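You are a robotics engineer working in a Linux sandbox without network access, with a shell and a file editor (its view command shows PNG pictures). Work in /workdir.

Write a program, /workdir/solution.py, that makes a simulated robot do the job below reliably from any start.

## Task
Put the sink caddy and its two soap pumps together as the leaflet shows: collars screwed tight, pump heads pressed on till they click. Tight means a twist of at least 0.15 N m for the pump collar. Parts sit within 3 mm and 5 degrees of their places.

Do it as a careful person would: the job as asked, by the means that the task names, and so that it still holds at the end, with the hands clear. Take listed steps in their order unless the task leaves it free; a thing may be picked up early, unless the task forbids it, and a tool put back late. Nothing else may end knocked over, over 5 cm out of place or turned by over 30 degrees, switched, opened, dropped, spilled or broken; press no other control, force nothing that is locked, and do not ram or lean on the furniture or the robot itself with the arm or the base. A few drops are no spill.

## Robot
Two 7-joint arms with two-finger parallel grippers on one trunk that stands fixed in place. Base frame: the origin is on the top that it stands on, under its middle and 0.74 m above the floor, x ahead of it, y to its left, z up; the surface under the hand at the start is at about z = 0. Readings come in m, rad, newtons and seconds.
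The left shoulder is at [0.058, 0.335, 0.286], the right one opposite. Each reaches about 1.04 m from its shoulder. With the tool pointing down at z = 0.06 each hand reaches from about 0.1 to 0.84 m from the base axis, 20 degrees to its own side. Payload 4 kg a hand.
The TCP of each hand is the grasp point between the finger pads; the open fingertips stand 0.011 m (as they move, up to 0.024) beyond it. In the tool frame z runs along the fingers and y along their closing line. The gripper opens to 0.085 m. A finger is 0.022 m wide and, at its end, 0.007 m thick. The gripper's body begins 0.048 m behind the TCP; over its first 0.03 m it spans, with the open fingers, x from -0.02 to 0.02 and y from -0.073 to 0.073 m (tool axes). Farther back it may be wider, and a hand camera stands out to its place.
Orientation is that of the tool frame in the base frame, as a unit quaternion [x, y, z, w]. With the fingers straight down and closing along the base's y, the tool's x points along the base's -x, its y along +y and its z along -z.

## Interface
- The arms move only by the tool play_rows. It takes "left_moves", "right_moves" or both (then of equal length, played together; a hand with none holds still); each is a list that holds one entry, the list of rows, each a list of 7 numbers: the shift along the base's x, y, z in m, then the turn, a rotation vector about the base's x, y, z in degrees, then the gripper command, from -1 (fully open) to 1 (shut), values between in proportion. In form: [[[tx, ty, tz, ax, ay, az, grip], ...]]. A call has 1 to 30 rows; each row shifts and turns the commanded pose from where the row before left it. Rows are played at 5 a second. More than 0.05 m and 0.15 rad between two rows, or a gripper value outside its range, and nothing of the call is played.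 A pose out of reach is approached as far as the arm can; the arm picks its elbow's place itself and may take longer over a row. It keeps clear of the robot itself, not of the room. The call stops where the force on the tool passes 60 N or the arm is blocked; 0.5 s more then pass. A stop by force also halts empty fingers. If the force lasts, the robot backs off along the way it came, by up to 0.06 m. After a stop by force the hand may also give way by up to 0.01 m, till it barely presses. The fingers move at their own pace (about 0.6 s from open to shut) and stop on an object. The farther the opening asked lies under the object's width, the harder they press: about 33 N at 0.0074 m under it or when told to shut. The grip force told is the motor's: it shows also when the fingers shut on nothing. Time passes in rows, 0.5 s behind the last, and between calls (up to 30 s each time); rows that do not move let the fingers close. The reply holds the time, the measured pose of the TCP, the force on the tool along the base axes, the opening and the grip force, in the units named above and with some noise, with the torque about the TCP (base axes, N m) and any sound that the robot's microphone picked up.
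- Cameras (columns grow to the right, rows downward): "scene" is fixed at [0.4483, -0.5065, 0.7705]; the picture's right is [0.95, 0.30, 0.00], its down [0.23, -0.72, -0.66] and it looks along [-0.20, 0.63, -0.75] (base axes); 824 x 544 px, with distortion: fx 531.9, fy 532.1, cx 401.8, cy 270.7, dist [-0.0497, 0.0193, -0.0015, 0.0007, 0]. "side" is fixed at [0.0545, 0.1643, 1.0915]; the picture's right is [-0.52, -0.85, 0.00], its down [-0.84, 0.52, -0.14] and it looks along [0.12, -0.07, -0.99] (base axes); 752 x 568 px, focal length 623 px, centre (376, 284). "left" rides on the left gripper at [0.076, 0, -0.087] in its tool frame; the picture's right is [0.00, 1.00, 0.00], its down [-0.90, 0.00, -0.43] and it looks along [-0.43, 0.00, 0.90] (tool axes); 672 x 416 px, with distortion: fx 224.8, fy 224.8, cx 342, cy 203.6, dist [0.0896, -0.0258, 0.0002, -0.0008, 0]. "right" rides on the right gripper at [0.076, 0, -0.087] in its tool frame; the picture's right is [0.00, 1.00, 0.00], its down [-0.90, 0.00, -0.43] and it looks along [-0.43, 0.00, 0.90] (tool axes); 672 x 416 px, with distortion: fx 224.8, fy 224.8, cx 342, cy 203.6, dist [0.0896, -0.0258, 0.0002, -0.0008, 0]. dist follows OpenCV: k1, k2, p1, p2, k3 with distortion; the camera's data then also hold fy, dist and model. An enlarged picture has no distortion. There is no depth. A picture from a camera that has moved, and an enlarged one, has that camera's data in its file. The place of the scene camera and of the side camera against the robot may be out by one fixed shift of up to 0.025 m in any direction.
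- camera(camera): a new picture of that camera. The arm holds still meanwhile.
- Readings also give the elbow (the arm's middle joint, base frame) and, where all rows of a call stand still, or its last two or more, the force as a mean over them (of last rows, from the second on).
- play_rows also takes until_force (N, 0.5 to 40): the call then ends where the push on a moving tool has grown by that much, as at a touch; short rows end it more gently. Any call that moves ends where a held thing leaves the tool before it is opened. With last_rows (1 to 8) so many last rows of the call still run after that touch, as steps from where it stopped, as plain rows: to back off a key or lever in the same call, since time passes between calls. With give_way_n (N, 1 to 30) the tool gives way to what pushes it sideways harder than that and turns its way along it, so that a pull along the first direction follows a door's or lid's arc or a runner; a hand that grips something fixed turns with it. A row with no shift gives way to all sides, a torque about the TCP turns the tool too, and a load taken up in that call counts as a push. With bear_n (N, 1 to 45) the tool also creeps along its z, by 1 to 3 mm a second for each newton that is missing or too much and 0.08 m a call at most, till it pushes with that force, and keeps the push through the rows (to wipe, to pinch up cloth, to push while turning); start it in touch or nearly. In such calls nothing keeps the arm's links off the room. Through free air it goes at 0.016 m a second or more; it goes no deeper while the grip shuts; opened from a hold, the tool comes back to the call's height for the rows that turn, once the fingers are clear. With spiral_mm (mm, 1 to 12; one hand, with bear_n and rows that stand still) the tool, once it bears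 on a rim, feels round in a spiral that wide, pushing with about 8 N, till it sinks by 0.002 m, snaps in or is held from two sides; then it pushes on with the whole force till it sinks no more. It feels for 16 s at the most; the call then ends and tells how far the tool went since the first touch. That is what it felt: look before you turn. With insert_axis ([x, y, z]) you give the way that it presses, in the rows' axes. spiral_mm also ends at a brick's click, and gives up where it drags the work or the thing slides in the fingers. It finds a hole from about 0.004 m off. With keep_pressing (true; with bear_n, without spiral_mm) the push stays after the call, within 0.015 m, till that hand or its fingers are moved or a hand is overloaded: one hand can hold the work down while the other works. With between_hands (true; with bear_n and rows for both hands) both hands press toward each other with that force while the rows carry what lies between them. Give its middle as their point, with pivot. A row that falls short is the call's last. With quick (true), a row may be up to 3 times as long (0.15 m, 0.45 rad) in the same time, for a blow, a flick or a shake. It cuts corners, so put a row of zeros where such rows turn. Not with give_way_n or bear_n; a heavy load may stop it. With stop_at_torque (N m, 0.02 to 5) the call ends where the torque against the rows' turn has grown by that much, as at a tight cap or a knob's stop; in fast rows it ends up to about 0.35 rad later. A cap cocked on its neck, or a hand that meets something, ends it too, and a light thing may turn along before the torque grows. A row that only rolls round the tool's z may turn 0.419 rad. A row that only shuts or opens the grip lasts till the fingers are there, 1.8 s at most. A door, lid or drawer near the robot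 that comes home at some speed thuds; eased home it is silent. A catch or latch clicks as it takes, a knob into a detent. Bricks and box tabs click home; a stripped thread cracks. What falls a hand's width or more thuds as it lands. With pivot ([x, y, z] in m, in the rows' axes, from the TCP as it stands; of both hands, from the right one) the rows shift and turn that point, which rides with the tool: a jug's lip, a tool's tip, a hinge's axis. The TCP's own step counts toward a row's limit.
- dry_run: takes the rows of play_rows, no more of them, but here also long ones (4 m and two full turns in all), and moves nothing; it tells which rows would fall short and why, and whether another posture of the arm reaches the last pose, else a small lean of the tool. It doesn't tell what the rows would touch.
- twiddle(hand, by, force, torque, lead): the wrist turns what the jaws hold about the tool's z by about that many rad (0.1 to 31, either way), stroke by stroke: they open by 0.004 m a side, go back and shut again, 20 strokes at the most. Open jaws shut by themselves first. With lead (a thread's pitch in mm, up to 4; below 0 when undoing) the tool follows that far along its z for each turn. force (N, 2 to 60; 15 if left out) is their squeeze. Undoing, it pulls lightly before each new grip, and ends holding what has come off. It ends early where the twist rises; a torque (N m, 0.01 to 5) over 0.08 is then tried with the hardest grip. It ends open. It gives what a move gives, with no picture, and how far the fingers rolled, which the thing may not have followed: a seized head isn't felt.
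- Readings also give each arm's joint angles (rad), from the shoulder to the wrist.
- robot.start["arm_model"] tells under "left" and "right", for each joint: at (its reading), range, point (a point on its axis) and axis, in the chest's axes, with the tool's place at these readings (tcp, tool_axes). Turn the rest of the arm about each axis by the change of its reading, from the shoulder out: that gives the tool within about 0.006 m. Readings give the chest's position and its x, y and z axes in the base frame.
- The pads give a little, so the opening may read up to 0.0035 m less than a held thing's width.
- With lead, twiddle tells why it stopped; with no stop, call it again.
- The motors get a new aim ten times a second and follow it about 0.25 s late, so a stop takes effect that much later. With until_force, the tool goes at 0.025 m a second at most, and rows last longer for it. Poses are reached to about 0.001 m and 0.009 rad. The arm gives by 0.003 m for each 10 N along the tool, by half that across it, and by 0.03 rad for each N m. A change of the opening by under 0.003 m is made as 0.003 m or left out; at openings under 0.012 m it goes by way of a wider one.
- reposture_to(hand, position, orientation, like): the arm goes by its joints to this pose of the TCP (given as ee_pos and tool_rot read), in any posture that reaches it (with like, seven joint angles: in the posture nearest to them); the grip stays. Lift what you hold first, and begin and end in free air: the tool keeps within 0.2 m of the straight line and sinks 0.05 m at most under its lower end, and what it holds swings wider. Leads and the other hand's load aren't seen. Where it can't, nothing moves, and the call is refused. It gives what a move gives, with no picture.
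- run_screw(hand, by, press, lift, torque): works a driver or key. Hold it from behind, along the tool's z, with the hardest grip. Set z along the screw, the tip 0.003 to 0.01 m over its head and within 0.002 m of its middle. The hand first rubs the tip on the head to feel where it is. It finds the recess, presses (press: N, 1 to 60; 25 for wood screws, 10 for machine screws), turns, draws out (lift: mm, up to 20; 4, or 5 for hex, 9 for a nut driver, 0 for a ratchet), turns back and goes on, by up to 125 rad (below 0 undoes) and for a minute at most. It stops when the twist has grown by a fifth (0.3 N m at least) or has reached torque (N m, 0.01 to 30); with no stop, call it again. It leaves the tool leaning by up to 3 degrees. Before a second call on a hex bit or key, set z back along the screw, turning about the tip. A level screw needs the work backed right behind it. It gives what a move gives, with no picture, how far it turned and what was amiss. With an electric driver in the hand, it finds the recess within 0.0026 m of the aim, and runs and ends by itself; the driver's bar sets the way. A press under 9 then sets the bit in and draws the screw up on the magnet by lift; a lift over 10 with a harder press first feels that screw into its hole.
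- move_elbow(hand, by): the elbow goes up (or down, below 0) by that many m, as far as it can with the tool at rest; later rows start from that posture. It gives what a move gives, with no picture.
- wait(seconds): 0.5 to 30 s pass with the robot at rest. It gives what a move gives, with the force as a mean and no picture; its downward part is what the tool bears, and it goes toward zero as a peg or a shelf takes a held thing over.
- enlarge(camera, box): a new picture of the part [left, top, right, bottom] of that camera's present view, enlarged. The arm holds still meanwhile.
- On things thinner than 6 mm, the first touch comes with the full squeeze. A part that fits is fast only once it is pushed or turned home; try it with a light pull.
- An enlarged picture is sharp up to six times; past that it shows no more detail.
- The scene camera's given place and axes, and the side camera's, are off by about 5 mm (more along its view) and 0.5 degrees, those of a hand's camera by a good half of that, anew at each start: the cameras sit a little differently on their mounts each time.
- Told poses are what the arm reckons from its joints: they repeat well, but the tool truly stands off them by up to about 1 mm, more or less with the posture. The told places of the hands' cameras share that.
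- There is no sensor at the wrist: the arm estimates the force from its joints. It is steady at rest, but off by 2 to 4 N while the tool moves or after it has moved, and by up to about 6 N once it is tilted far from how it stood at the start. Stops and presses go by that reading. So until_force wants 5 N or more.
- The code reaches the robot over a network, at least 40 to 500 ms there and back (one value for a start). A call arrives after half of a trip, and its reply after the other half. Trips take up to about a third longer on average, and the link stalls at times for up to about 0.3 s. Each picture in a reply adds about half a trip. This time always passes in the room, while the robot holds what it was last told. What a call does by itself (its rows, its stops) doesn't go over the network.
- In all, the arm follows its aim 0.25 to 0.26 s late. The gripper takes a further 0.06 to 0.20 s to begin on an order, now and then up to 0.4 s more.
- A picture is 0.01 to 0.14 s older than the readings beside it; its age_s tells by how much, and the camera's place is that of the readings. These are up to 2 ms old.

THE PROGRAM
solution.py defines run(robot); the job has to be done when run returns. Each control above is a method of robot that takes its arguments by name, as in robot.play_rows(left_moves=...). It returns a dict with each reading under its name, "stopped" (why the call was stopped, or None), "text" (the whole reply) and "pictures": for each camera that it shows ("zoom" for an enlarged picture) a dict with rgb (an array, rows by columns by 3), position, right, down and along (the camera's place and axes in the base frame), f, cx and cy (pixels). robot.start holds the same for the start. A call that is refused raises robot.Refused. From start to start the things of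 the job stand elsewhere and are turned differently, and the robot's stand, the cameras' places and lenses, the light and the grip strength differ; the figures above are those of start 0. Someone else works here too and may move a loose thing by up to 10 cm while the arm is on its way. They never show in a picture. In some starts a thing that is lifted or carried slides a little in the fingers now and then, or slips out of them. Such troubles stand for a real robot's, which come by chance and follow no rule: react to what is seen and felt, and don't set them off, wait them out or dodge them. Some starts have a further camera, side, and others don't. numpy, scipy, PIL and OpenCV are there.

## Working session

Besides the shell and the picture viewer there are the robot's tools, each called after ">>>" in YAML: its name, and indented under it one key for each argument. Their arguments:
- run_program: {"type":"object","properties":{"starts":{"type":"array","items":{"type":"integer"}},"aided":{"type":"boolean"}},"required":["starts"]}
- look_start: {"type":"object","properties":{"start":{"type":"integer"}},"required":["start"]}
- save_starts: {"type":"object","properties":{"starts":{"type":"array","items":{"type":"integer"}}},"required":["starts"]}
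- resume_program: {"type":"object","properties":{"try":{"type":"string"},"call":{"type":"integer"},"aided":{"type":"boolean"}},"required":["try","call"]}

Start 0 reads:
t: 0.0
left_ee_pos: [0.3992, 0.5793, 0.3535]
left_tool_rot: [0.001, 1.0, 0.0, 0.0]
left_ft_force: [0.0, 0.0, 0.0]
left_ft_torque: [0.0, 0.0, 0.0]
left_gripper_width: 0.0851
left_grasp_force: 0.1
left_joint angles: [-0.363, 0.262, 0.374, 1.415, -0.094, 1.482, -2.407]
left_elbow: [0.162, 0.3749, 0.6919]
right_ee_pos: [0.3759, 0.0128, 0.3169]
right_tool_rot: [0.0, 1.0, 0.001, 0.001]
right_ft_force: [0.0, 0.0, 0.0]
right_ft_torque: [0.0, 0.0, 0.0]
right_gripper_width: 0.0851
right_grasp_force: 0.0
right_joint angles: [0.857, 0.377, 0.051, 1.354, -0.019, 1.408, 2.335]
right_elbow: [0.166, -0.2158, 0.6771]
chest position: [0.0001, 0.0, 0.2856]
chest axes: [[1.0, -0.0004, 0.0], [0.0004, 1.0, 0.0], [0.0, 0.0, 1.0]]
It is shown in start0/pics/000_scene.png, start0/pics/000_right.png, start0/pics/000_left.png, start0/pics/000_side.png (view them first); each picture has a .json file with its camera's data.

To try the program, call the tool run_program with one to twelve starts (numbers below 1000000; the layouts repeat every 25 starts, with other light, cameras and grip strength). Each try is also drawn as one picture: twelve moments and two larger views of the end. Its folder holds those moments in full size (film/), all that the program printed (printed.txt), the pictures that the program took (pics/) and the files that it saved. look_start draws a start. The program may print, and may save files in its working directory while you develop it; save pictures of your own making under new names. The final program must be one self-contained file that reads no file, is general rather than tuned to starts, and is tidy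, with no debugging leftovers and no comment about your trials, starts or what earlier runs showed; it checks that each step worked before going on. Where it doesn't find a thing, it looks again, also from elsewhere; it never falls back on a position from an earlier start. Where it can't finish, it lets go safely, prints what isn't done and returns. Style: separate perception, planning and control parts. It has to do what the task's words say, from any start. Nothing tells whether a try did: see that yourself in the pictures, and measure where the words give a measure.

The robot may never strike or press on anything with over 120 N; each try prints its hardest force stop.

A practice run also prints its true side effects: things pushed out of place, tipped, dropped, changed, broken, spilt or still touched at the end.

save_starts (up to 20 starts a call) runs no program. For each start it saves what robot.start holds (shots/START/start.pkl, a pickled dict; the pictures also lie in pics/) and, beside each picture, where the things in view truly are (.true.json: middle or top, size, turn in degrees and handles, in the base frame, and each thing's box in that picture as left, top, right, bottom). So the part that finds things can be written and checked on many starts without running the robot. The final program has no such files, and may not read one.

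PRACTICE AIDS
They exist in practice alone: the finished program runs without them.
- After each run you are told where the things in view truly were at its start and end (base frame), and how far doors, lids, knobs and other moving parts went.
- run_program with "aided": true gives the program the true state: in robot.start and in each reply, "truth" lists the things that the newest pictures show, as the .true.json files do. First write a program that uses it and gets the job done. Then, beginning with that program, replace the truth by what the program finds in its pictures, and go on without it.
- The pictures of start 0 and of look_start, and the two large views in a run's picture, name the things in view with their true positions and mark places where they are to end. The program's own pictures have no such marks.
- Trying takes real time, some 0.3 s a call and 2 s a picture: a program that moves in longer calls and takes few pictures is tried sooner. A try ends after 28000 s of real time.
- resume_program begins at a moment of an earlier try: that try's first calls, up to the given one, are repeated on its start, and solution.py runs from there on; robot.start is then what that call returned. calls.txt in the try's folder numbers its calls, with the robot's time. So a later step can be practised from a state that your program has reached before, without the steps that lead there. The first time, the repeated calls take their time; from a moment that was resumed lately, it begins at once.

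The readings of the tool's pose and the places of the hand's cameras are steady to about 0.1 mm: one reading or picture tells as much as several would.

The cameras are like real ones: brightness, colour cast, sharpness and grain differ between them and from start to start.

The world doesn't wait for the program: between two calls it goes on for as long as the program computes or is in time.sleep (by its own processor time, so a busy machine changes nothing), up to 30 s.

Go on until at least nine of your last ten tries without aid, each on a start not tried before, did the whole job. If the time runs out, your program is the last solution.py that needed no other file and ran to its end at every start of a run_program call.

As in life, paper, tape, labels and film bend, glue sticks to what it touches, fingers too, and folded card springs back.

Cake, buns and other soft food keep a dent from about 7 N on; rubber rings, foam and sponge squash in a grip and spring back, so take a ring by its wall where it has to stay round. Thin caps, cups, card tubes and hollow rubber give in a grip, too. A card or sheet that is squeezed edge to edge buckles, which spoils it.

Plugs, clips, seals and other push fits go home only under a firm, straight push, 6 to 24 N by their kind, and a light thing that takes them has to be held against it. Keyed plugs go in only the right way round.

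```bash
cd /workdir; ls -laR . | head -60; nproc; free -g; python3 -V; pip list 2>/dev/null | head -60
```

```text
.:
total 16
drwxr-xr-x  4 agent agent 4096 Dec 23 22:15 .
drwxr-xr-x 22 root  root  4096 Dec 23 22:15 ..
drwxr-xr-x  2 agent agent 4096 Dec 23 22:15 pics
drwxr-xr-x  3 agent agent 4096 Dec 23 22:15 start0

./pics:
total 8
drwxr-xr-x 2 agent agent 4096 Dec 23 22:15 .
drwxr-xr-x 4 agent agent 4096 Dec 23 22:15 ..

./start0:
total 12
drwxr-xr-x 3 agent agent 4096 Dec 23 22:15 .
drwxr-xr-x 4 agent agent 4096 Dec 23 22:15 ..
drwxr-xr-x 2 agent agent 4096 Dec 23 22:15 pics

./start0/pics:
total 2172
drwxr-xr-x 2 agent agent   4096 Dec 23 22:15 .
drwxr-xr-x 3 agent agent   4096 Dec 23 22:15 ..
-rw-r--r-- 1 agent agent    270 Jan  1  1970 000_left.json
-rw-r--r-- 1 agent agent 442304 Jan  1  1970 000_left.png
-rw-r--r-- 1 agent agent    275 Jan  1  1970 000_right.json
-rw-r--r-- 1 agent agent 386939 Jan  1  1970 000_right.png
-rw-r--r-- 1 agent agent    275 Jan  1  1970 000_scene.json
-rw-r--r-- 1 agent agent 688225 Jan  1  1970 000_scene.png
-rw-r--r-- 1 agent agent    199 Jan  1  1970 000_side.json
-rw-r--r-- 1 agent agent 673930 Jan  1  1970 000_side.png
2
               total        used        free      shared  buff/cache   available
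Mem:               3           0           3           0           0           3
Swap:              0           0           0
Python 3.13.15
```

View /workdir/start0/pics/000_scene.png

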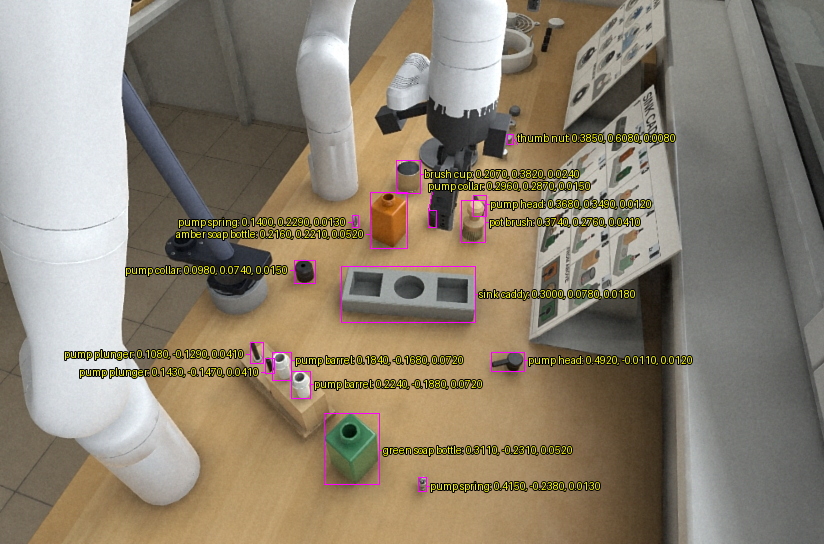

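View /workdir/start0/pics/000_right.png

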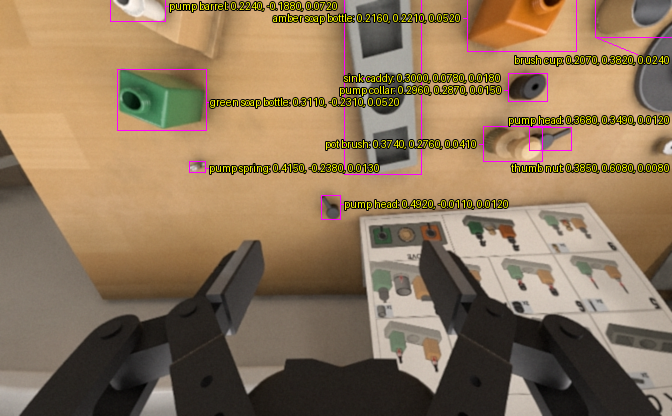

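View /workdir/start0/pics/000_left.png

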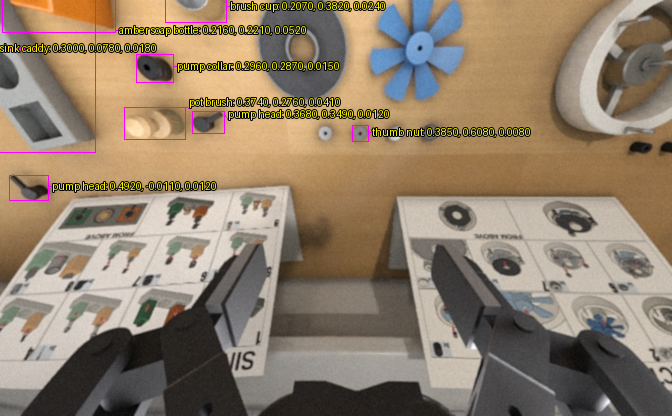

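View /workdir/start0/pics/000_side.png

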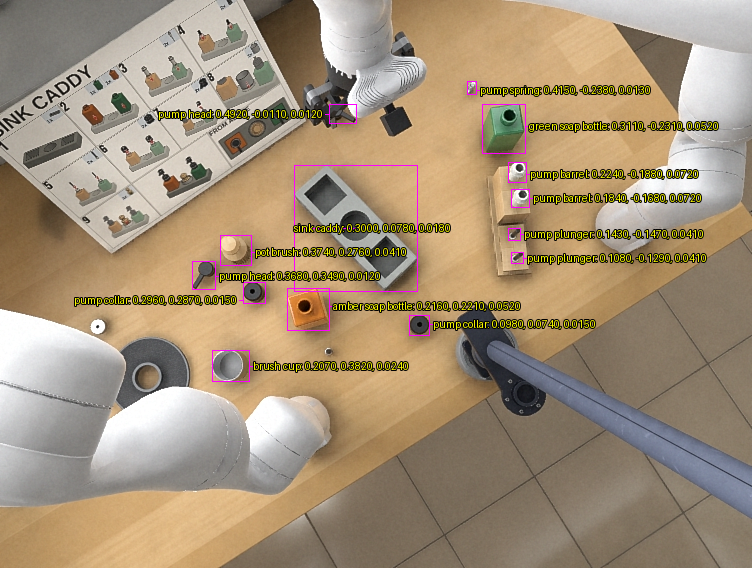

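```bash
cd /workdir; cat start0/pics/*.json; python3 -c "
import numpy, scipy, cv2, PIL; print(numpy.__version__, scipy.__version__, cv2.__version__, PIL.__version__)
import importlib
for m in ['matplotlib','torch','sklearn','skimage','numba','jax','mujoco','onnx']:
    try: importlib.import_module(m); print(m,'yes')
    except Exception as e: print(m,'no')
"; which gcc g++ cc clang; lscpu | head -30
cat > solution.py <<'EOF'
import numpy as np, pickle
from PIL import Image
def run(robot):
    print([k for k in robot.start.keys()])
    print(robot.start['text'])
    print(robot.start.get('truth'))
    print([a for a in dir(robot) if not a.startswith('_')])
    for box in ([0,0,320,260],[0,90,130,230],[70,40,200,170],[140,0,270,120],[70,140,200,260],[160,70,310,200]):
        r=robot.enlarge(camera='side',box=box)
        print(r['text'])
        p=r['pictures']['zoom']; print({k:v for k,v in p.items() if k!='rgb'}, p['rgb'].shape)
EOF
```

```text
{"position": [0.3242, 0.5783, 0.4405], "right": [0.0, 1.0, 0.0012], "down": [0.9022, -0.0005, 0.4314], "along": [0.4314, 0.001, -0.9022], "f": 224.8, "cx": 342.0, "cy": 203.6, "fy": 224.8, "dist": [0.0896, -0.0258, 0.0002, -0.0008, 0], "model": "radial", "age_s": 0.047}{"position": [0.2995, 0.0123, 0.4028], "right": [-0.0007, 1.0, 0.0023], "down": [0.9017, -0.0003, 0.4324], "along": [0.4324, 0.0024, -0.9017], "f": 224.8, "cx": 342.0, "cy": 203.6, "fy": 224.8, "dist": [0.0896, -0.0258, 0.0002, -0.0008, 0], "model": "radial", "age_s": 0.022}{"position": [0.4483, -0.5065, 0.7705], "right": [0.9532, 0.3024, 0.0], "down": [0.2276, -0.7175, -0.6583], "along": [-0.199, 0.6275, -0.7528], "f": 531.9, "cx": 401.8, "cy": 270.7, "fy": 532.1, "dist": [-0.0497, 0.0193, -0.0015, 0.0007, 0], "model": "radial", "age_s": 0.02}{"position": [0.0545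, 0.1643, 1.0915], "right": [-0.5227, -0.8525, 0.0], "down": [-0.8438, 0.5174, -0.1422], "along": [0.1212, -0.0743, -0.9898], "f": 622.6, "cx": 376.0, "cy": 284.0, "age_s": 0.027}2.3.5 1.16.1 4.12.0 12.3.0
matplotlib no
torch no
sklearn no
skimage no
numba no
jax no
mujoco yes
onnx nowhich: no gcc in (/usr/local/sbin:/usr/local/bin:/usr/sbin:/usr/bin:/sbin:/bin)
which: no g++ in (/usr/local/sbin:/usr/local/bin:/usr/sbin:/usr/bin:/sbin:/bin)
which: no cc in (/usr/local/sbin:/usr/local/bin:/usr/sbin:/usr/bin:/sbin:/bin)
which: no clang in (/usr/local/sbin:/usr/local/bin:/usr/sbin:/usr/bin:/sbin:/bin)
bash: lscpu: command not found
```

>>> run_program:
  starts: [0]
  aided: true

```text
start 0: the program ran to its end; ended at 1 s after 6 calls; force stops 0; side effects: none; picture: runs/001_start0/film.png
truly, at the start (base frame, m): sink caddy middle [0.3, 0.078, 0.018], turned -168.0 degrees; amber soap bottle middle [0.216, 0.221, 0.052], turned -105.0 degrees; pump barrel middle [0.224, -0.188, 0.072], turned 153.0 degrees; pump spring middle [0.14, 0.229, 0.013], turned -145.0 degrees; pump plunger middle [0.143, -0.147, 0.041], turned 153.0 degrees; green soap bottle middle [0.311, -0.231, 0.052], turned -24.0 degrees; pump barrel middle [0.184, -0.168, 0.072], turned 153.0 degrees; pump spring middle [0.415, -0.238, 0.013], turned 7.0 degrees; pump plunger middle [0.108, -0.129, 0.041], turned 153.0 degrees; brush cup middle [0.207, 0.382, 0.024], turned 62.0 degrees; pot brush middle [0.374, 0.276, 0.041], turned 76.0 degrees; pump collar middle [0.296, 0.287, 0.015], turned 55.0 degrees; pump head middle [0.368, 0.349, 0.012], turned -153.0 degrees; pump collar middle [0.098, 0.074, 0.015], turned -171.0 degrees; pump head middle [0.492, -0.011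, 0.012], turned -60.0 degrees; thumb nut middle [0.385, 0.608, 0.008], turned 180.0 degrees
truly, at the end (base frame, m): sink caddy middle [0.3, 0.078, 0.018], turned -168.0 degrees; amber soap bottle middle [0.216, 0.221, 0.052], turned -105.0 degrees; pump barrel middle [0.224, -0.188, 0.072], turned 153.0 degrees; pump spring middle [0.14, 0.229, 0.013], turned -145.0 degrees; pump plunger middle [0.143, -0.147, 0.041], turned 153.0 degrees; green soap bottle middle [0.311, -0.231, 0.052], turned -24.0 degrees; pump barrel middle [0.184, -0.168, 0.072], turned 153.0 degrees; pump spring middle [0.415, -0.238, 0.013], turned 7.0 degrees; pump plunger middle [0.108, -0.129, 0.041], turned 153.0 degrees; brush cup middle [0.207, 0.382, 0.024], turned 62.0 degrees; pot brush middle [0.374, 0.276, 0.041], turned 76.0 degrees; pump collar middle [0.296, 0.287, 0.015], turned 55.0 degrees; pump head middle [0.368, 0.349, 0.012], turned -153.0 degrees; pump collar middle [0.098, 0.074, 0.015], turned -171.0 degrees; pump head middle [0.492, -0.011, 0.012], turned -60.0 degrees; thumb nut middle [0.385, 0.608, 0.008], turned 180.0 degrees
 {'name': 'pump collar', 'centre': [0.296, 0.287, 0.015], 'size': [0.033, 0.033, 0.03], 'yaw': 55.0, 'tilt': 0, 'foot_top_z': [0.0, 0.03]}, {'name': 'pump head', 'centre': [0.368, 0.349, 0.012], 'size': [0.026, 0.053, 0.024], 'yaw': -153.0, 'tilt': 0, 'foot_top_z': [0.0, 0.024]}, {'name': 'pump collar', 'centre': [0.098, 0.074, 0.015], 'size': [0.033, 0.033, 0.03], 'yaw': -171.0, 'tilt': 0, 'foot_top_z': [0.0, 0.03]}, {'name': 'pump head', 'centre': [0.492, -0.011, 0.012], 'size': [0.026, 0.053, 0.024], 'yaw': -60.0, 'tilt': 0, 'foot_top_z': [0.0, 0.024]}, {'name': 'thumb nut', 'centre': [0.385, 0.608, 0.008], 'size': [0.026, 0.026, 0.016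], 'yaw': 180.0, 'tilt': 0, 'foot_top_z': [0.0, 0.016]}]
['Refused', 'start']
2.18 times; it has an f, cx and cy of its own
{'position': array([0.0545, 0.1643, 1.0915]), 'right': array([-0.5227, -0.8525,  0.    ]), 'down': array([-0.8438,  0.5174, -0.1422]), 'along': array([ 0.1212, -0.0743, -0.9898]), 'f': 1360.0, 'cx': 821.4, 'cy': 620.4, 'age_s': 0.034} (568, 752, 3)
4.06 times; it has an f, cx and cy of its own
{'position': array([0.0545, 0.1643, 1.0915]), 'right': array([-0.5227, -0.8525,  0.    ]), 'down': array([-0.8438,  0.5174, -0.1422]), 'along': array([ 0.1212, -0.0743, -0.9898]), 'f': 2525.8, 'cx': 1525.5, 'cy': 787.1, 'age_s': 0.042} (568, 752, 3)
4.37 times; it has an f, cx and cy of its own
{'position': array([0.0545, 0.1643, 1.0915]), 'right': array([-0.5227, -0.8525,  0.    ]), 'down': array([-0.8438,  0.5174, -0.1422]), 'along': array([ 0.1212, -0.0743, -0.9898]), 'f': 2720.1, 'cx': 1429.0, 'cy': 1066.1, 'age_s': 0.036} (568, 752, 3)
4.73 times; it has an f, cx and cy of its own
{'position': array([0.0545, 0.1643, 1.0915]), 'right': array([-0.5227, -0.8525,  0.    ]), 'down': array([-0.8438,  0.5174, -0.1422]), 'along': array([ 0.1212, -0.0743, -0.9898]), 'f': 2946.7, 'cx': 1185.4, 'cy': 1344.3, 'age_s': 0.023} (568, 752, 3)
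4.73 times; it has an f, cx and cy of its own
{'position': array([0.0545, 0.1643, 1.0915]), 'right': array([-0.5227, -0.8525,  0.    ]), 'down': array([-0.8438,  0.5174, -0.1422]), 'along': array([ 0.1212, -0.0743, -0.9898]), 'f': 2946.7, 'cx': 1516.7, 'cy': 681.6, 'age_s': 0.053} (568, 752, 3)
4.37 times; it has an f, cx and cy of its own
{'position': array([0.0545, 0.1643, 1.0915]), 'right': array([-0.5227, -0.8525,  0.    ]), 'down': array([-0.8438,  0.5174, -0.1422]), 'along': array([ 0.1212, -0.0743, -0.9898]), 'f': 2720.1, 'cx': 992.1, 'cy': 935.0, 'age_s': 0.028} (568, 752, 3)
```

>>> save_starts:
  starts: [0,1,2,3,4,5,6,7,8,9,10,11]

```text
shots/0: start.pkl, pics/000_scene.true.json, pics/000_right.true.json, pics/000_left.true.json, pics/000_side.true.json
shots/1: start.pkl, pics/000_scene.true.json, pics/000_right.true.json, pics/000_left.true.json, pics/000_side.true.json
shots/2: start.pkl, pics/000_scene.true.json, pics/000_right.true.json, pics/000_left.true.json, pics/000_side.true.json
shots/3: start.pkl, pics/000_scene.true.json, pics/000_right.true.json, pics/000_left.true.json, pics/000_side.true.json
shots/4: start.pkl, pics/000_scene.true.json, pics/000_right.true.json, pics/000_left.true.json, pics/000_side.true.json
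shots/5: start.pkl, pics/000_scene.true.json, pics/000_right.true.json, pics/000_left.true.json, pics/000_side.true.json
shots/6: start.pkl, pics/000_scene.true.json, pics/000_right.true.json, pics/000_left.true.json, pics/000_side.true.json
shots/7: start.pkl, pics/000_scene.true.json, pics/000_right.true.json, pics/000_left.true.json, pics/000_side.true.json
shots/8: start.pkl, pics/000_scene.true.json, pics/000_right.true.json, pics/000_left.true.json, pics/000_side.true.json
shots/9: start.pkl, pics/000_scene.true.json, pics/000_right.true.json, pics/000_left.true.json, pics/000_side.true.json
shots/10: start.pkl, pics/000_scene.true.json, pics/000_right.true.json, pics/000_left.true.json, pics/000_side.true.json
shots/11: start.pkl, pics/000_scene.true.json, pics/000_right.true.json, pics/000_left.true.json, pics/000_side.true.json
```

```bash
cd /workdir; cat runs/001_start0/printed.txt | cut -c1-3000; ls -R runs/001_start0; cat runs/001_start0/calls.txt; cat shots/0/pics/000_side.true.json; python3 -c "
import pickle
d=pickle.load(open('shots/0/start.pkl','rb'))
for k,v in d.items():
    if k!='pictures': print(k,v)
"
```

```text
['stopped', 'text', 't', 'left_ee_pos', 'left_tool_rot', 'left_ft_force', 'left_ft_torque', 'left_gripper_width', 'left_grasp_force', 'left_joint angles', 'left_elbow', 'right_ee_pos', 'right_tool_rot', 'right_ft_force', 'right_ft_torque', 'right_gripper_width', 'right_grasp_force', 'right_joint angles', 'right_elbow', 'chest position', 'chest axes', 'truth', 'pictures', 'arm_model']
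t: 0.0
left_ee_pos: [0.3992, 0.5793, 0.3535]
left_tool_rot: [0.001, 1.0, 0.0, 0.0]
left_ft_force: [0.0, 0.0, 0.0]
left_ft_torque: [0.0, 0.0, 0.0]
left_gripper_width: 0.0851
left_grasp_force: 0.1
left_joint angles: [-0.363, 0.262, 0.374, 1.415, -0.094, 1.482, -2.407]
left_elbow: [0.162, 0.3749, 0.6919]
right_ee_pos: [0.3759, 0.0128, 0.3169]
right_tool_rot: [0.0, 1.0, 0.001, 0.001]
right_ft_force: [0.0, 0.0, 0.0]
right_ft_torque: [0.0, 0.0, 0.0]
right_gripper_width: 0.0851
right_grasp_force: 0.0
right_joint angles: [0.857, 0.377, 0.051, 1.354, -0.019, 1.408, 2.335]
right_elbow: [0.166, -0.2158, 0.6771]
chest position: [0.0001, 0.0, 0.2856]
chest axes: [[1.0, -0.0004, 0.0], [0.0004, 1.0, 0.0], [0.0, 0.0, 1.0]]
[{'name': 'sink caddy', 'centre': [0.3, 0.078, 0.018], 'size': [0.232, 0.08, 0.036], 'yaw': -168.0, 'tilt': 0, 'foot_top_z': [0.0, 0.036]}, {'name': 'amber soap bottle', 'centre': [0.216, 0.221, 0.052], 'size': [0.052, 0.052, 0.104], 'yaw': -105.0, 'tilt': 0, 'foot_top_z': [0.0, 0.104]}, {'name': 'pump barrel', 'centre': [0.224, -0.188, 0.072], 'size': [0.025, 0.025, 0.107], 'yaw': 153.0, 'tilt': 0, 'foot_top_z': [0.018, 0.125]}, {'name': 'pump spring', 'centre': [0.14, 0.229, 0.013], 'size': [0.012, 0.012, 0.026], 'yaw': -145.0, 'tilt': 0, 'foot_top_z': [0.0, 0.026]}, {'name': 'pump plunger', 'centre': [0.143, -0.147, 0.041], 'size': [0.012, 0.012, 0.054], 'yaw': 153.0, 'tilt': 0, 'foot_top_z': [0.014, 0.068]}, {'name': 'green soap bottle', 'centre': [0.311, -0.231, 0.052], 'size': [0.052, 0.052, 0.104], 'yaw': -24.0, 'tilt': 0, 'foot_top_z': [0.0, 0.104]}, {'name': 'pump barrel', 'centre': [0.184, -0.168, 0.072], 'size': [0.025, 0.025, 0.107], 'yaw': 153.0, 'tilt': 0, 'foot_top_z': [0.018, 0.125]}, {'name': 'pump spring', 'centre': [0.415, -0.238, 0.013], 'size': [0.012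, 0.012, 0.026], 'yaw': 7.0, 'tilt': 0, 'foot_top_z': [0.0, 0.026]}, {'name': 'pump plunger', 'centre': [0.108, -0.129, 0.041], 'size': [0.012, 0.012, 0.054], 'yaw': 153.0, 'tilt': 0, 'foot_top_z': [0.014, 0.068]}, {'name': 'brush cup', 'centre': [0.207, 0.382, 0.024], 'size': [0.052, 0.052, 0.048], 'yaw': 62.0, 'tilt': 0, 'foot_top_z': [0.0, 0.048]}, {'name': 'pot brush', 'centre': [0.374, 0.276, 0.041], 'size': [0.043, 0.043, 0.081], 'yaw': 76.0, 'tilt': 0, 'foot_top_z': [0.0, 0.081]}, {'name': 'pump collar', 'centre': [0.296, 0.287, 0.015], 'size': [0.033, 0.033, 0.03], 'yaw': 55.0, 'tilt': 0, 'foot_top_z': [0.0, 0.03]}, {'name': 'pump head', 'centre': [0.368, 0.349, 0.012], 'size': [0.026, 0.053, 0.024], 'yaw': -153.0, 'tilt': 0, 'foot_top_z': [0.0, 0.024]}, {'name': 'pump collar', 'centre': [0.098, 0.074, 0.015], 'size': [0.033, 0.033, 0.03], 'yaw': -171.0, 'tilt': 0, 'foot_top_z': [0.0, 0.03]}, {'name': 'pump head', 'centre': [0.492, -0.011, 0.012], 'size': [0.026, 0.053, 0.024], 'yaw': -60.0, 'tilt': 0, 'foot_top_z': [0.0, 0.024]}, {'name': 'thumb nut', 'centre': [0.385, 0.608, 0.008], 'size': [0.026, 0.026, 0.016], 'yaw': 180.0, 'tilt': 0, 'foot_top_z': [0.0, 0.016]}]
['Refused', 'start']
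2.18 times; it has an f, cx and cy of its own
{'position': array([0.0545, 0.1643, 1.0915]), 'right': array([-0.5227, -0.8525,  0.    ]), 'down': array([-0.8438,  0.5174, -0.1422]), 'along': array([ 0.1212, -0.0743, -0.9898]), 'f': 1360.0, 'cx': 821.4, 'cy': 620.4, 'age_s': 0.034} (568, 752, 3)
4.06 times; it has an f, cx and cy of its own
{'position': array([0.0545, 0.1643, 1.0915]), 'right': array([-0.5227, -0.8525,  0.    ]), 'down': array([-0.8438,  0.5174, -0.1422]), 'along': array([ 0.1212, -0.0743, -0.9898]), 'f': 2525.8, 'cx': 1525.5, 'cy': 787.1, 'age_s': 0.042} (568, 752, 3)
4.37 times; it has an f, cx and cy of its own
{'position': array([0.0545, 0.1643, 1.0915]), 'right': array([-0.5227, -0.8525,  0.    ]), 'down': array([-0.8438,  0.5174, -0.1422]), 'along': array([ 0.1212, -0.0743, -0.9898]), 'f': 2720.1, 'cx': 1429.0, 'cy': 1066.1, 'age_s': 0.036} (568, 752, 3)
4.73 times; it has an f, cx and cy of its own
{'position': array([0.0545, 0.1643, 1.0915]), 'right': array([-0.5227, -0.8525,  0.    ]), 'down': array([-0.8438,  0.5174, -0.1422]), 'along': array([ 0.1212, -0.0743, -0.9898]), 'f': 2946.7, 'cx': 1185.4, 'cy': 1344.3, 'age_s': 0.023} (568, 752, 3)
4.73 times; it has an f, cx and cy of its own
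{'position': array([0.0545, 0.1643, 1.0915]), 'right': array([-0.5227, -0.8525,  0.    ]), 'down': array([-0.8438,  0.5174, -0.1422]), 'along': array([ 0.1212, -0.0743, -0.9898]), 'f': 2946.7, 'cx': 1516.7, 'cy': 681.6, 'age_s': 0.053} (568, 752, 3)
4.37 times; it has an f, cx and cy of its own
{'position': array([0.0545, 0.1643, 1.0915]), 'right': array([-0.5227, -0.8525,  0.    ]), 'down': array([-0.8438,  0.5174, -0.1422]), 'along': array([ 0.1212, -0.0743, -0.9898]), 'f': 2720.1, 'cx': 992.1, 'cy': 935.0, 'age_s': 0.028} (568, 752, 3)
runs/001_start0:
calls.txt
film
film.png
pics
printed.txt
solution.py

runs/001_start0/film:
00_0s.png
01_0s.png
02_0s.png
03_0s.png
04_0s.png
05_0s.png
06_1s.png
07_1s.png
08_1s.png
09_1s.png
10_1s.png
11_1s.png

runs/001_start0/pics:
000_left.json
000_left.png
000_right.json
000_right.png
000_scene.json
000_scene.png
000_side.json
000_side.png
001_zoom.json
001_zoom.png
002_zoom.json
002_zoom.png
003_zoom.json
003_zoom.png
004_zoom.json
004_zoom.png
005_zoom.json
005_zoom.png
006_zoom.json
006_zoom.png
1 0.1 s enlarge
2 0.4 s enlarge
3 0.6 s enlarge
4 0.9 s enlarge
5 1.1 s enlarge
6 1.3 s enlarge
{"time_s": 0.0, "things": [{"name": "sink caddy", "centre": [0.3, 0.078, 0.018], "size": [0.232, 0.08, 0.036], "yaw": -168.0, "tilt": 0, "foot_top_z": [0.0, 0.036], "box": [294, 165, 417, 291]}, {"name": "amber soap bottle", "centre": [0.216, 0.221, 0.052], "size": [0.052, 0.052, 0.104], "yaw": -105.0, "tilt": 0, "foot_top_z": [0.0, 0.104], "box": [287, 288, 329, 330]}, {"name": "pump barrel", "centre": [0.224, -0.188, 0.072], "size": [0.025, 0.025, 0.107], "yaw": 153.0, "tilt": 0, "foot_top_z": [0.018, 0.125], "box": [508, 162, 526, 182]}, {"name": "pump spring", "centre": [0.14, 0.229, 0.013], "size": [0.012, 0.012, 0.026], "yaw": -145.0, "tilt":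 0, "foot_top_z": [0.0, 0.026]}, {"name": "pump plunger", "centre": [0.143, -0.147, 0.041], "size": [0.012, 0.012, 0.054], "yaw": 153.0, "tilt": 0, "foot_top_z": [0.014, 0.068], "box": [508, 228, 520, 240]}, {"name": "green soap bottle", "centre": [0.311, -0.231, 0.052], "size": [0.052, 0.052, 0.104], "yaw": -24.0, "tilt": 0, "foot_top_z": [0.0, 0.104], "box": [482, 104, 525, 153]}, {"name": "pump barrel", "centre": [0.184, -0.168, 0.072], "size": [0.025, 0.025, 0.107], "yaw": 153.0, "tilt": 0, "foot_top_z": [0.018, 0.125], "box": [511, 189, 529, 207]}, {"name": "pump spring", "centre": [0.415, -0.238, 0.013], "size": [0.012, 0.012, 0.026], "yaw": 7.0, "tilt": 0, "foot_top_z": [0.0, 0.026], "box": [467, 81, 476, 94]}, {"name": "pump plunger", "centre": [0.108, -0.129, 0.041], "size": [0.012, 0.012, 0.054], "yaw": 153.0, "tilt": 0, "foot_top_z": [0.014, 0.068], "box": [511, 252, 523, 263]}, {"name": "brush cup", "centre": [0.207, 0.382, 0.024], "size": [0.052, 0.052, 0.048], "yaw": 62.0, "tilt": 0, "foot_top_z": [0.0, 0.048], "box": [212, 350, 249, 381]}, {"name": "pot brush", "centre": [0.374, 0.276, 0.041], "size": [0.043, 0.043, 0.081], "yaw": 76.0, "tilt": 0, "foot_top_z": [0.0, 0.081], "box": [220, 235, 251, 265]}, {"name": "pump collar", "centre": [0.296, 0.287, 0.015], "size": [0.033, 0.033, 0.03], "yaw": 55.0, "tilt": 0, "foot_top_z": [0.0, 0.03], "box": [243, 282, 265, 303]}, {"name": "pump head", "centre": [0.368, 0.349, 0.012], "size": [0.026, 0.053, 0.024], "yaw": -153.0, "tilt": 0, "foot_top_z": [0.0, 0.024], "box": [192, 261, 215, 289]}, {"name": "pump collar", "centre": [0.098, 0.074, 0.015], "size": [0.033, 0.033, 0.03], "yaw": -171.0, "tilt": 0, "foot_top_z": [0.0, 0.03], "box": [409, 315, 429, 335]}, {"name": "pump head", "centre": [0.492, -0.011, 0.012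], "size": [0.026, 0.053, 0.024], "yaw": -60.0, "tilt": 0, "foot_top_z": [0.0, 0.024], "box": [329, 104, 356, 123]}, {"name": "thumb nut", "centre": [0.385, 0.608, 0.008], "size": [0.026, 0.026, 0.016], "yaw": 180.0, "tilt": 0, "foot_top_z": [0.0, 0.016]}]}stopped None
text t: 0.0
left_ee_pos: [0.3992, 0.5793, 0.3535]
left_tool_rot: [0.001, 1.0, 0.0, 0.0]
left_ft_force: [0.0, 0.0, 0.0]
left_ft_torque: [0.0, 0.0, 0.0]
left_gripper_width: 0.0851
left_grasp_force: 0.1
left_joint angles: [-0.363, 0.262, 0.374, 1.415, -0.094, 1.482, -2.407]
left_elbow: [0.162, 0.3749, 0.6919]
right_ee_pos: [0.3759, 0.0128, 0.3169]
right_tool_rot: [0.0, 1.0, 0.001, 0.001]
right_ft_force: [0.0, 0.0, 0.0]
right_ft_torque: [0.0, 0.0, 0.0]
right_gripper_width: 0.0851
right_grasp_force: 0.0
right_joint angles: [0.857, 0.377, 0.051, 1.354, -0.019, 1.408, 2.335]
right_elbow: [0.166, -0.2158, 0.6771]
chest position: [0.0001, 0.0, 0.2856]
chest axes: [[1.0, -0.0004, 0.0], [0.0004, 1.0, 0.0], [0.0, 0.0, 1.0]]
t 0.0
left_ee_pos [0.3992, 0.5793, 0.3535]
left_tool_rot [0.001, 1.0, 0.0, 0.0]
left_ft_force [0.0, 0.0, 0.0]
left_ft_torque [0.0, 0.0, 0.0]
left_gripper_width 0.0851
left_grasp_force 0.1
left_joint angles [-0.363, 0.262, 0.374, 1.415, -0.094, 1.482, -2.407]
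left_elbow [0.162, 0.3749, 0.6919]
right_ee_pos [0.3759, 0.0128, 0.3169]
right_tool_rot [0.0, 1.0, 0.001, 0.001]
right_ft_force [0.0, 0.0, 0.0]
right_ft_torque [0.0, 0.0, 0.0]
right_gripper_width 0.0851
right_grasp_force 0.0
right_joint angles [0.857, 0.377, 0.051, 1.354, -0.019, 1.408, 2.335]
right_elbow [0.166, -0.2158, 0.6771]
chest position [0.0001, 0.0, 0.2856]
chest axes [[1.0, -0.0004, 0.0], [0.0004, 1.0, 0.0], [0.0, 0.0, 1.0]]
arm_model {'left': {'at': [-0.36338, 0.26197, 0.37298, 1.41546, -0.09495, 1.48178, -2.40768], 'range': [[-3.05433, 3.05433], [-2.19911, 2.19911], [-3.05433, 3.05433], [0.03491, 2.53073], [-3.05433, 3.05433], [-2.04204, 2.04204], [-3.05433, 3.05433]], 'point': [[0.06, 0.33, -0.1283], [0.0581, 0.335, 0.0], [0.1068, 0.3604, 0.2032], [0.1619, 0.375, 0.4058], [0.3203, 0.5092, 0.3867], [0.3989, 0.5797, 0.3773], [0.399, 0.5795, 0.2099]], 'axis': [[0.0, 0.0, -1.0], [-0.3555, 0.9347, 0.0], [0.2421, 0.0921, 0.9659], [-0.66, 0.7453, 0.0944], [0.7401, 0.6667, -0.0888], [-0.6693, 0.743, -0.0001], [0.0, 0.0, -1.0]], 'slides': [False, False, False, False, False, False, False], 'tcp': [0.399, 0.5795, 0.0678], 'tool_axes': [[-1.0, 0.0007, 0.0], [0.0007, 1.0, 0.0], [0.0, 0.0, -1.0]]}, 'right': {'at': [0.85643, 0.37717, 0.05044, 1.35455, -0.01885, 1.40848, 2.33508], 'range': [[-3.05433, 3.05433], [-2.19911, 2.19911], [-3.05433, 3.05433], [0.03491, 2.53073], [-3.05433, 3.05433], [-2.04204, 2.04204], [-3.05433, 3.05433]], 'point': [[0.06, -0.33, -0.1283], [0.0641, -0.3335, 0.0], [0.1196, -0.2792, 0.1956], [0.1658, -0.2162, 0.3911], [0.3036, -0.0633, 0.3577], [0.3758, 0.0123, 0.3407], [0.3759, 0.0126, 0.1733]], 'axis': [[0.0, 0.0, 1.0], [-0.7555, 0.6551, 0.0], [-0.2413, -0.2783, -0.9297], [-0.7238, 0.6897, -0.0186], [-0.6831, -0.7126, 0.1599], [-0.7219, 0.692, 0.0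], [-0.0012, -0.0012, 1.0]], 'slides': [False, False, False, False, False, False, False], 'tcp': [0.376, 0.0128, 0.0312], 'tool_axes': [[-1.0, 0.0, -0.0012], [0.0, 1.0, 0.0012], [0.0012, 0.0012, -1.0]]}}
```

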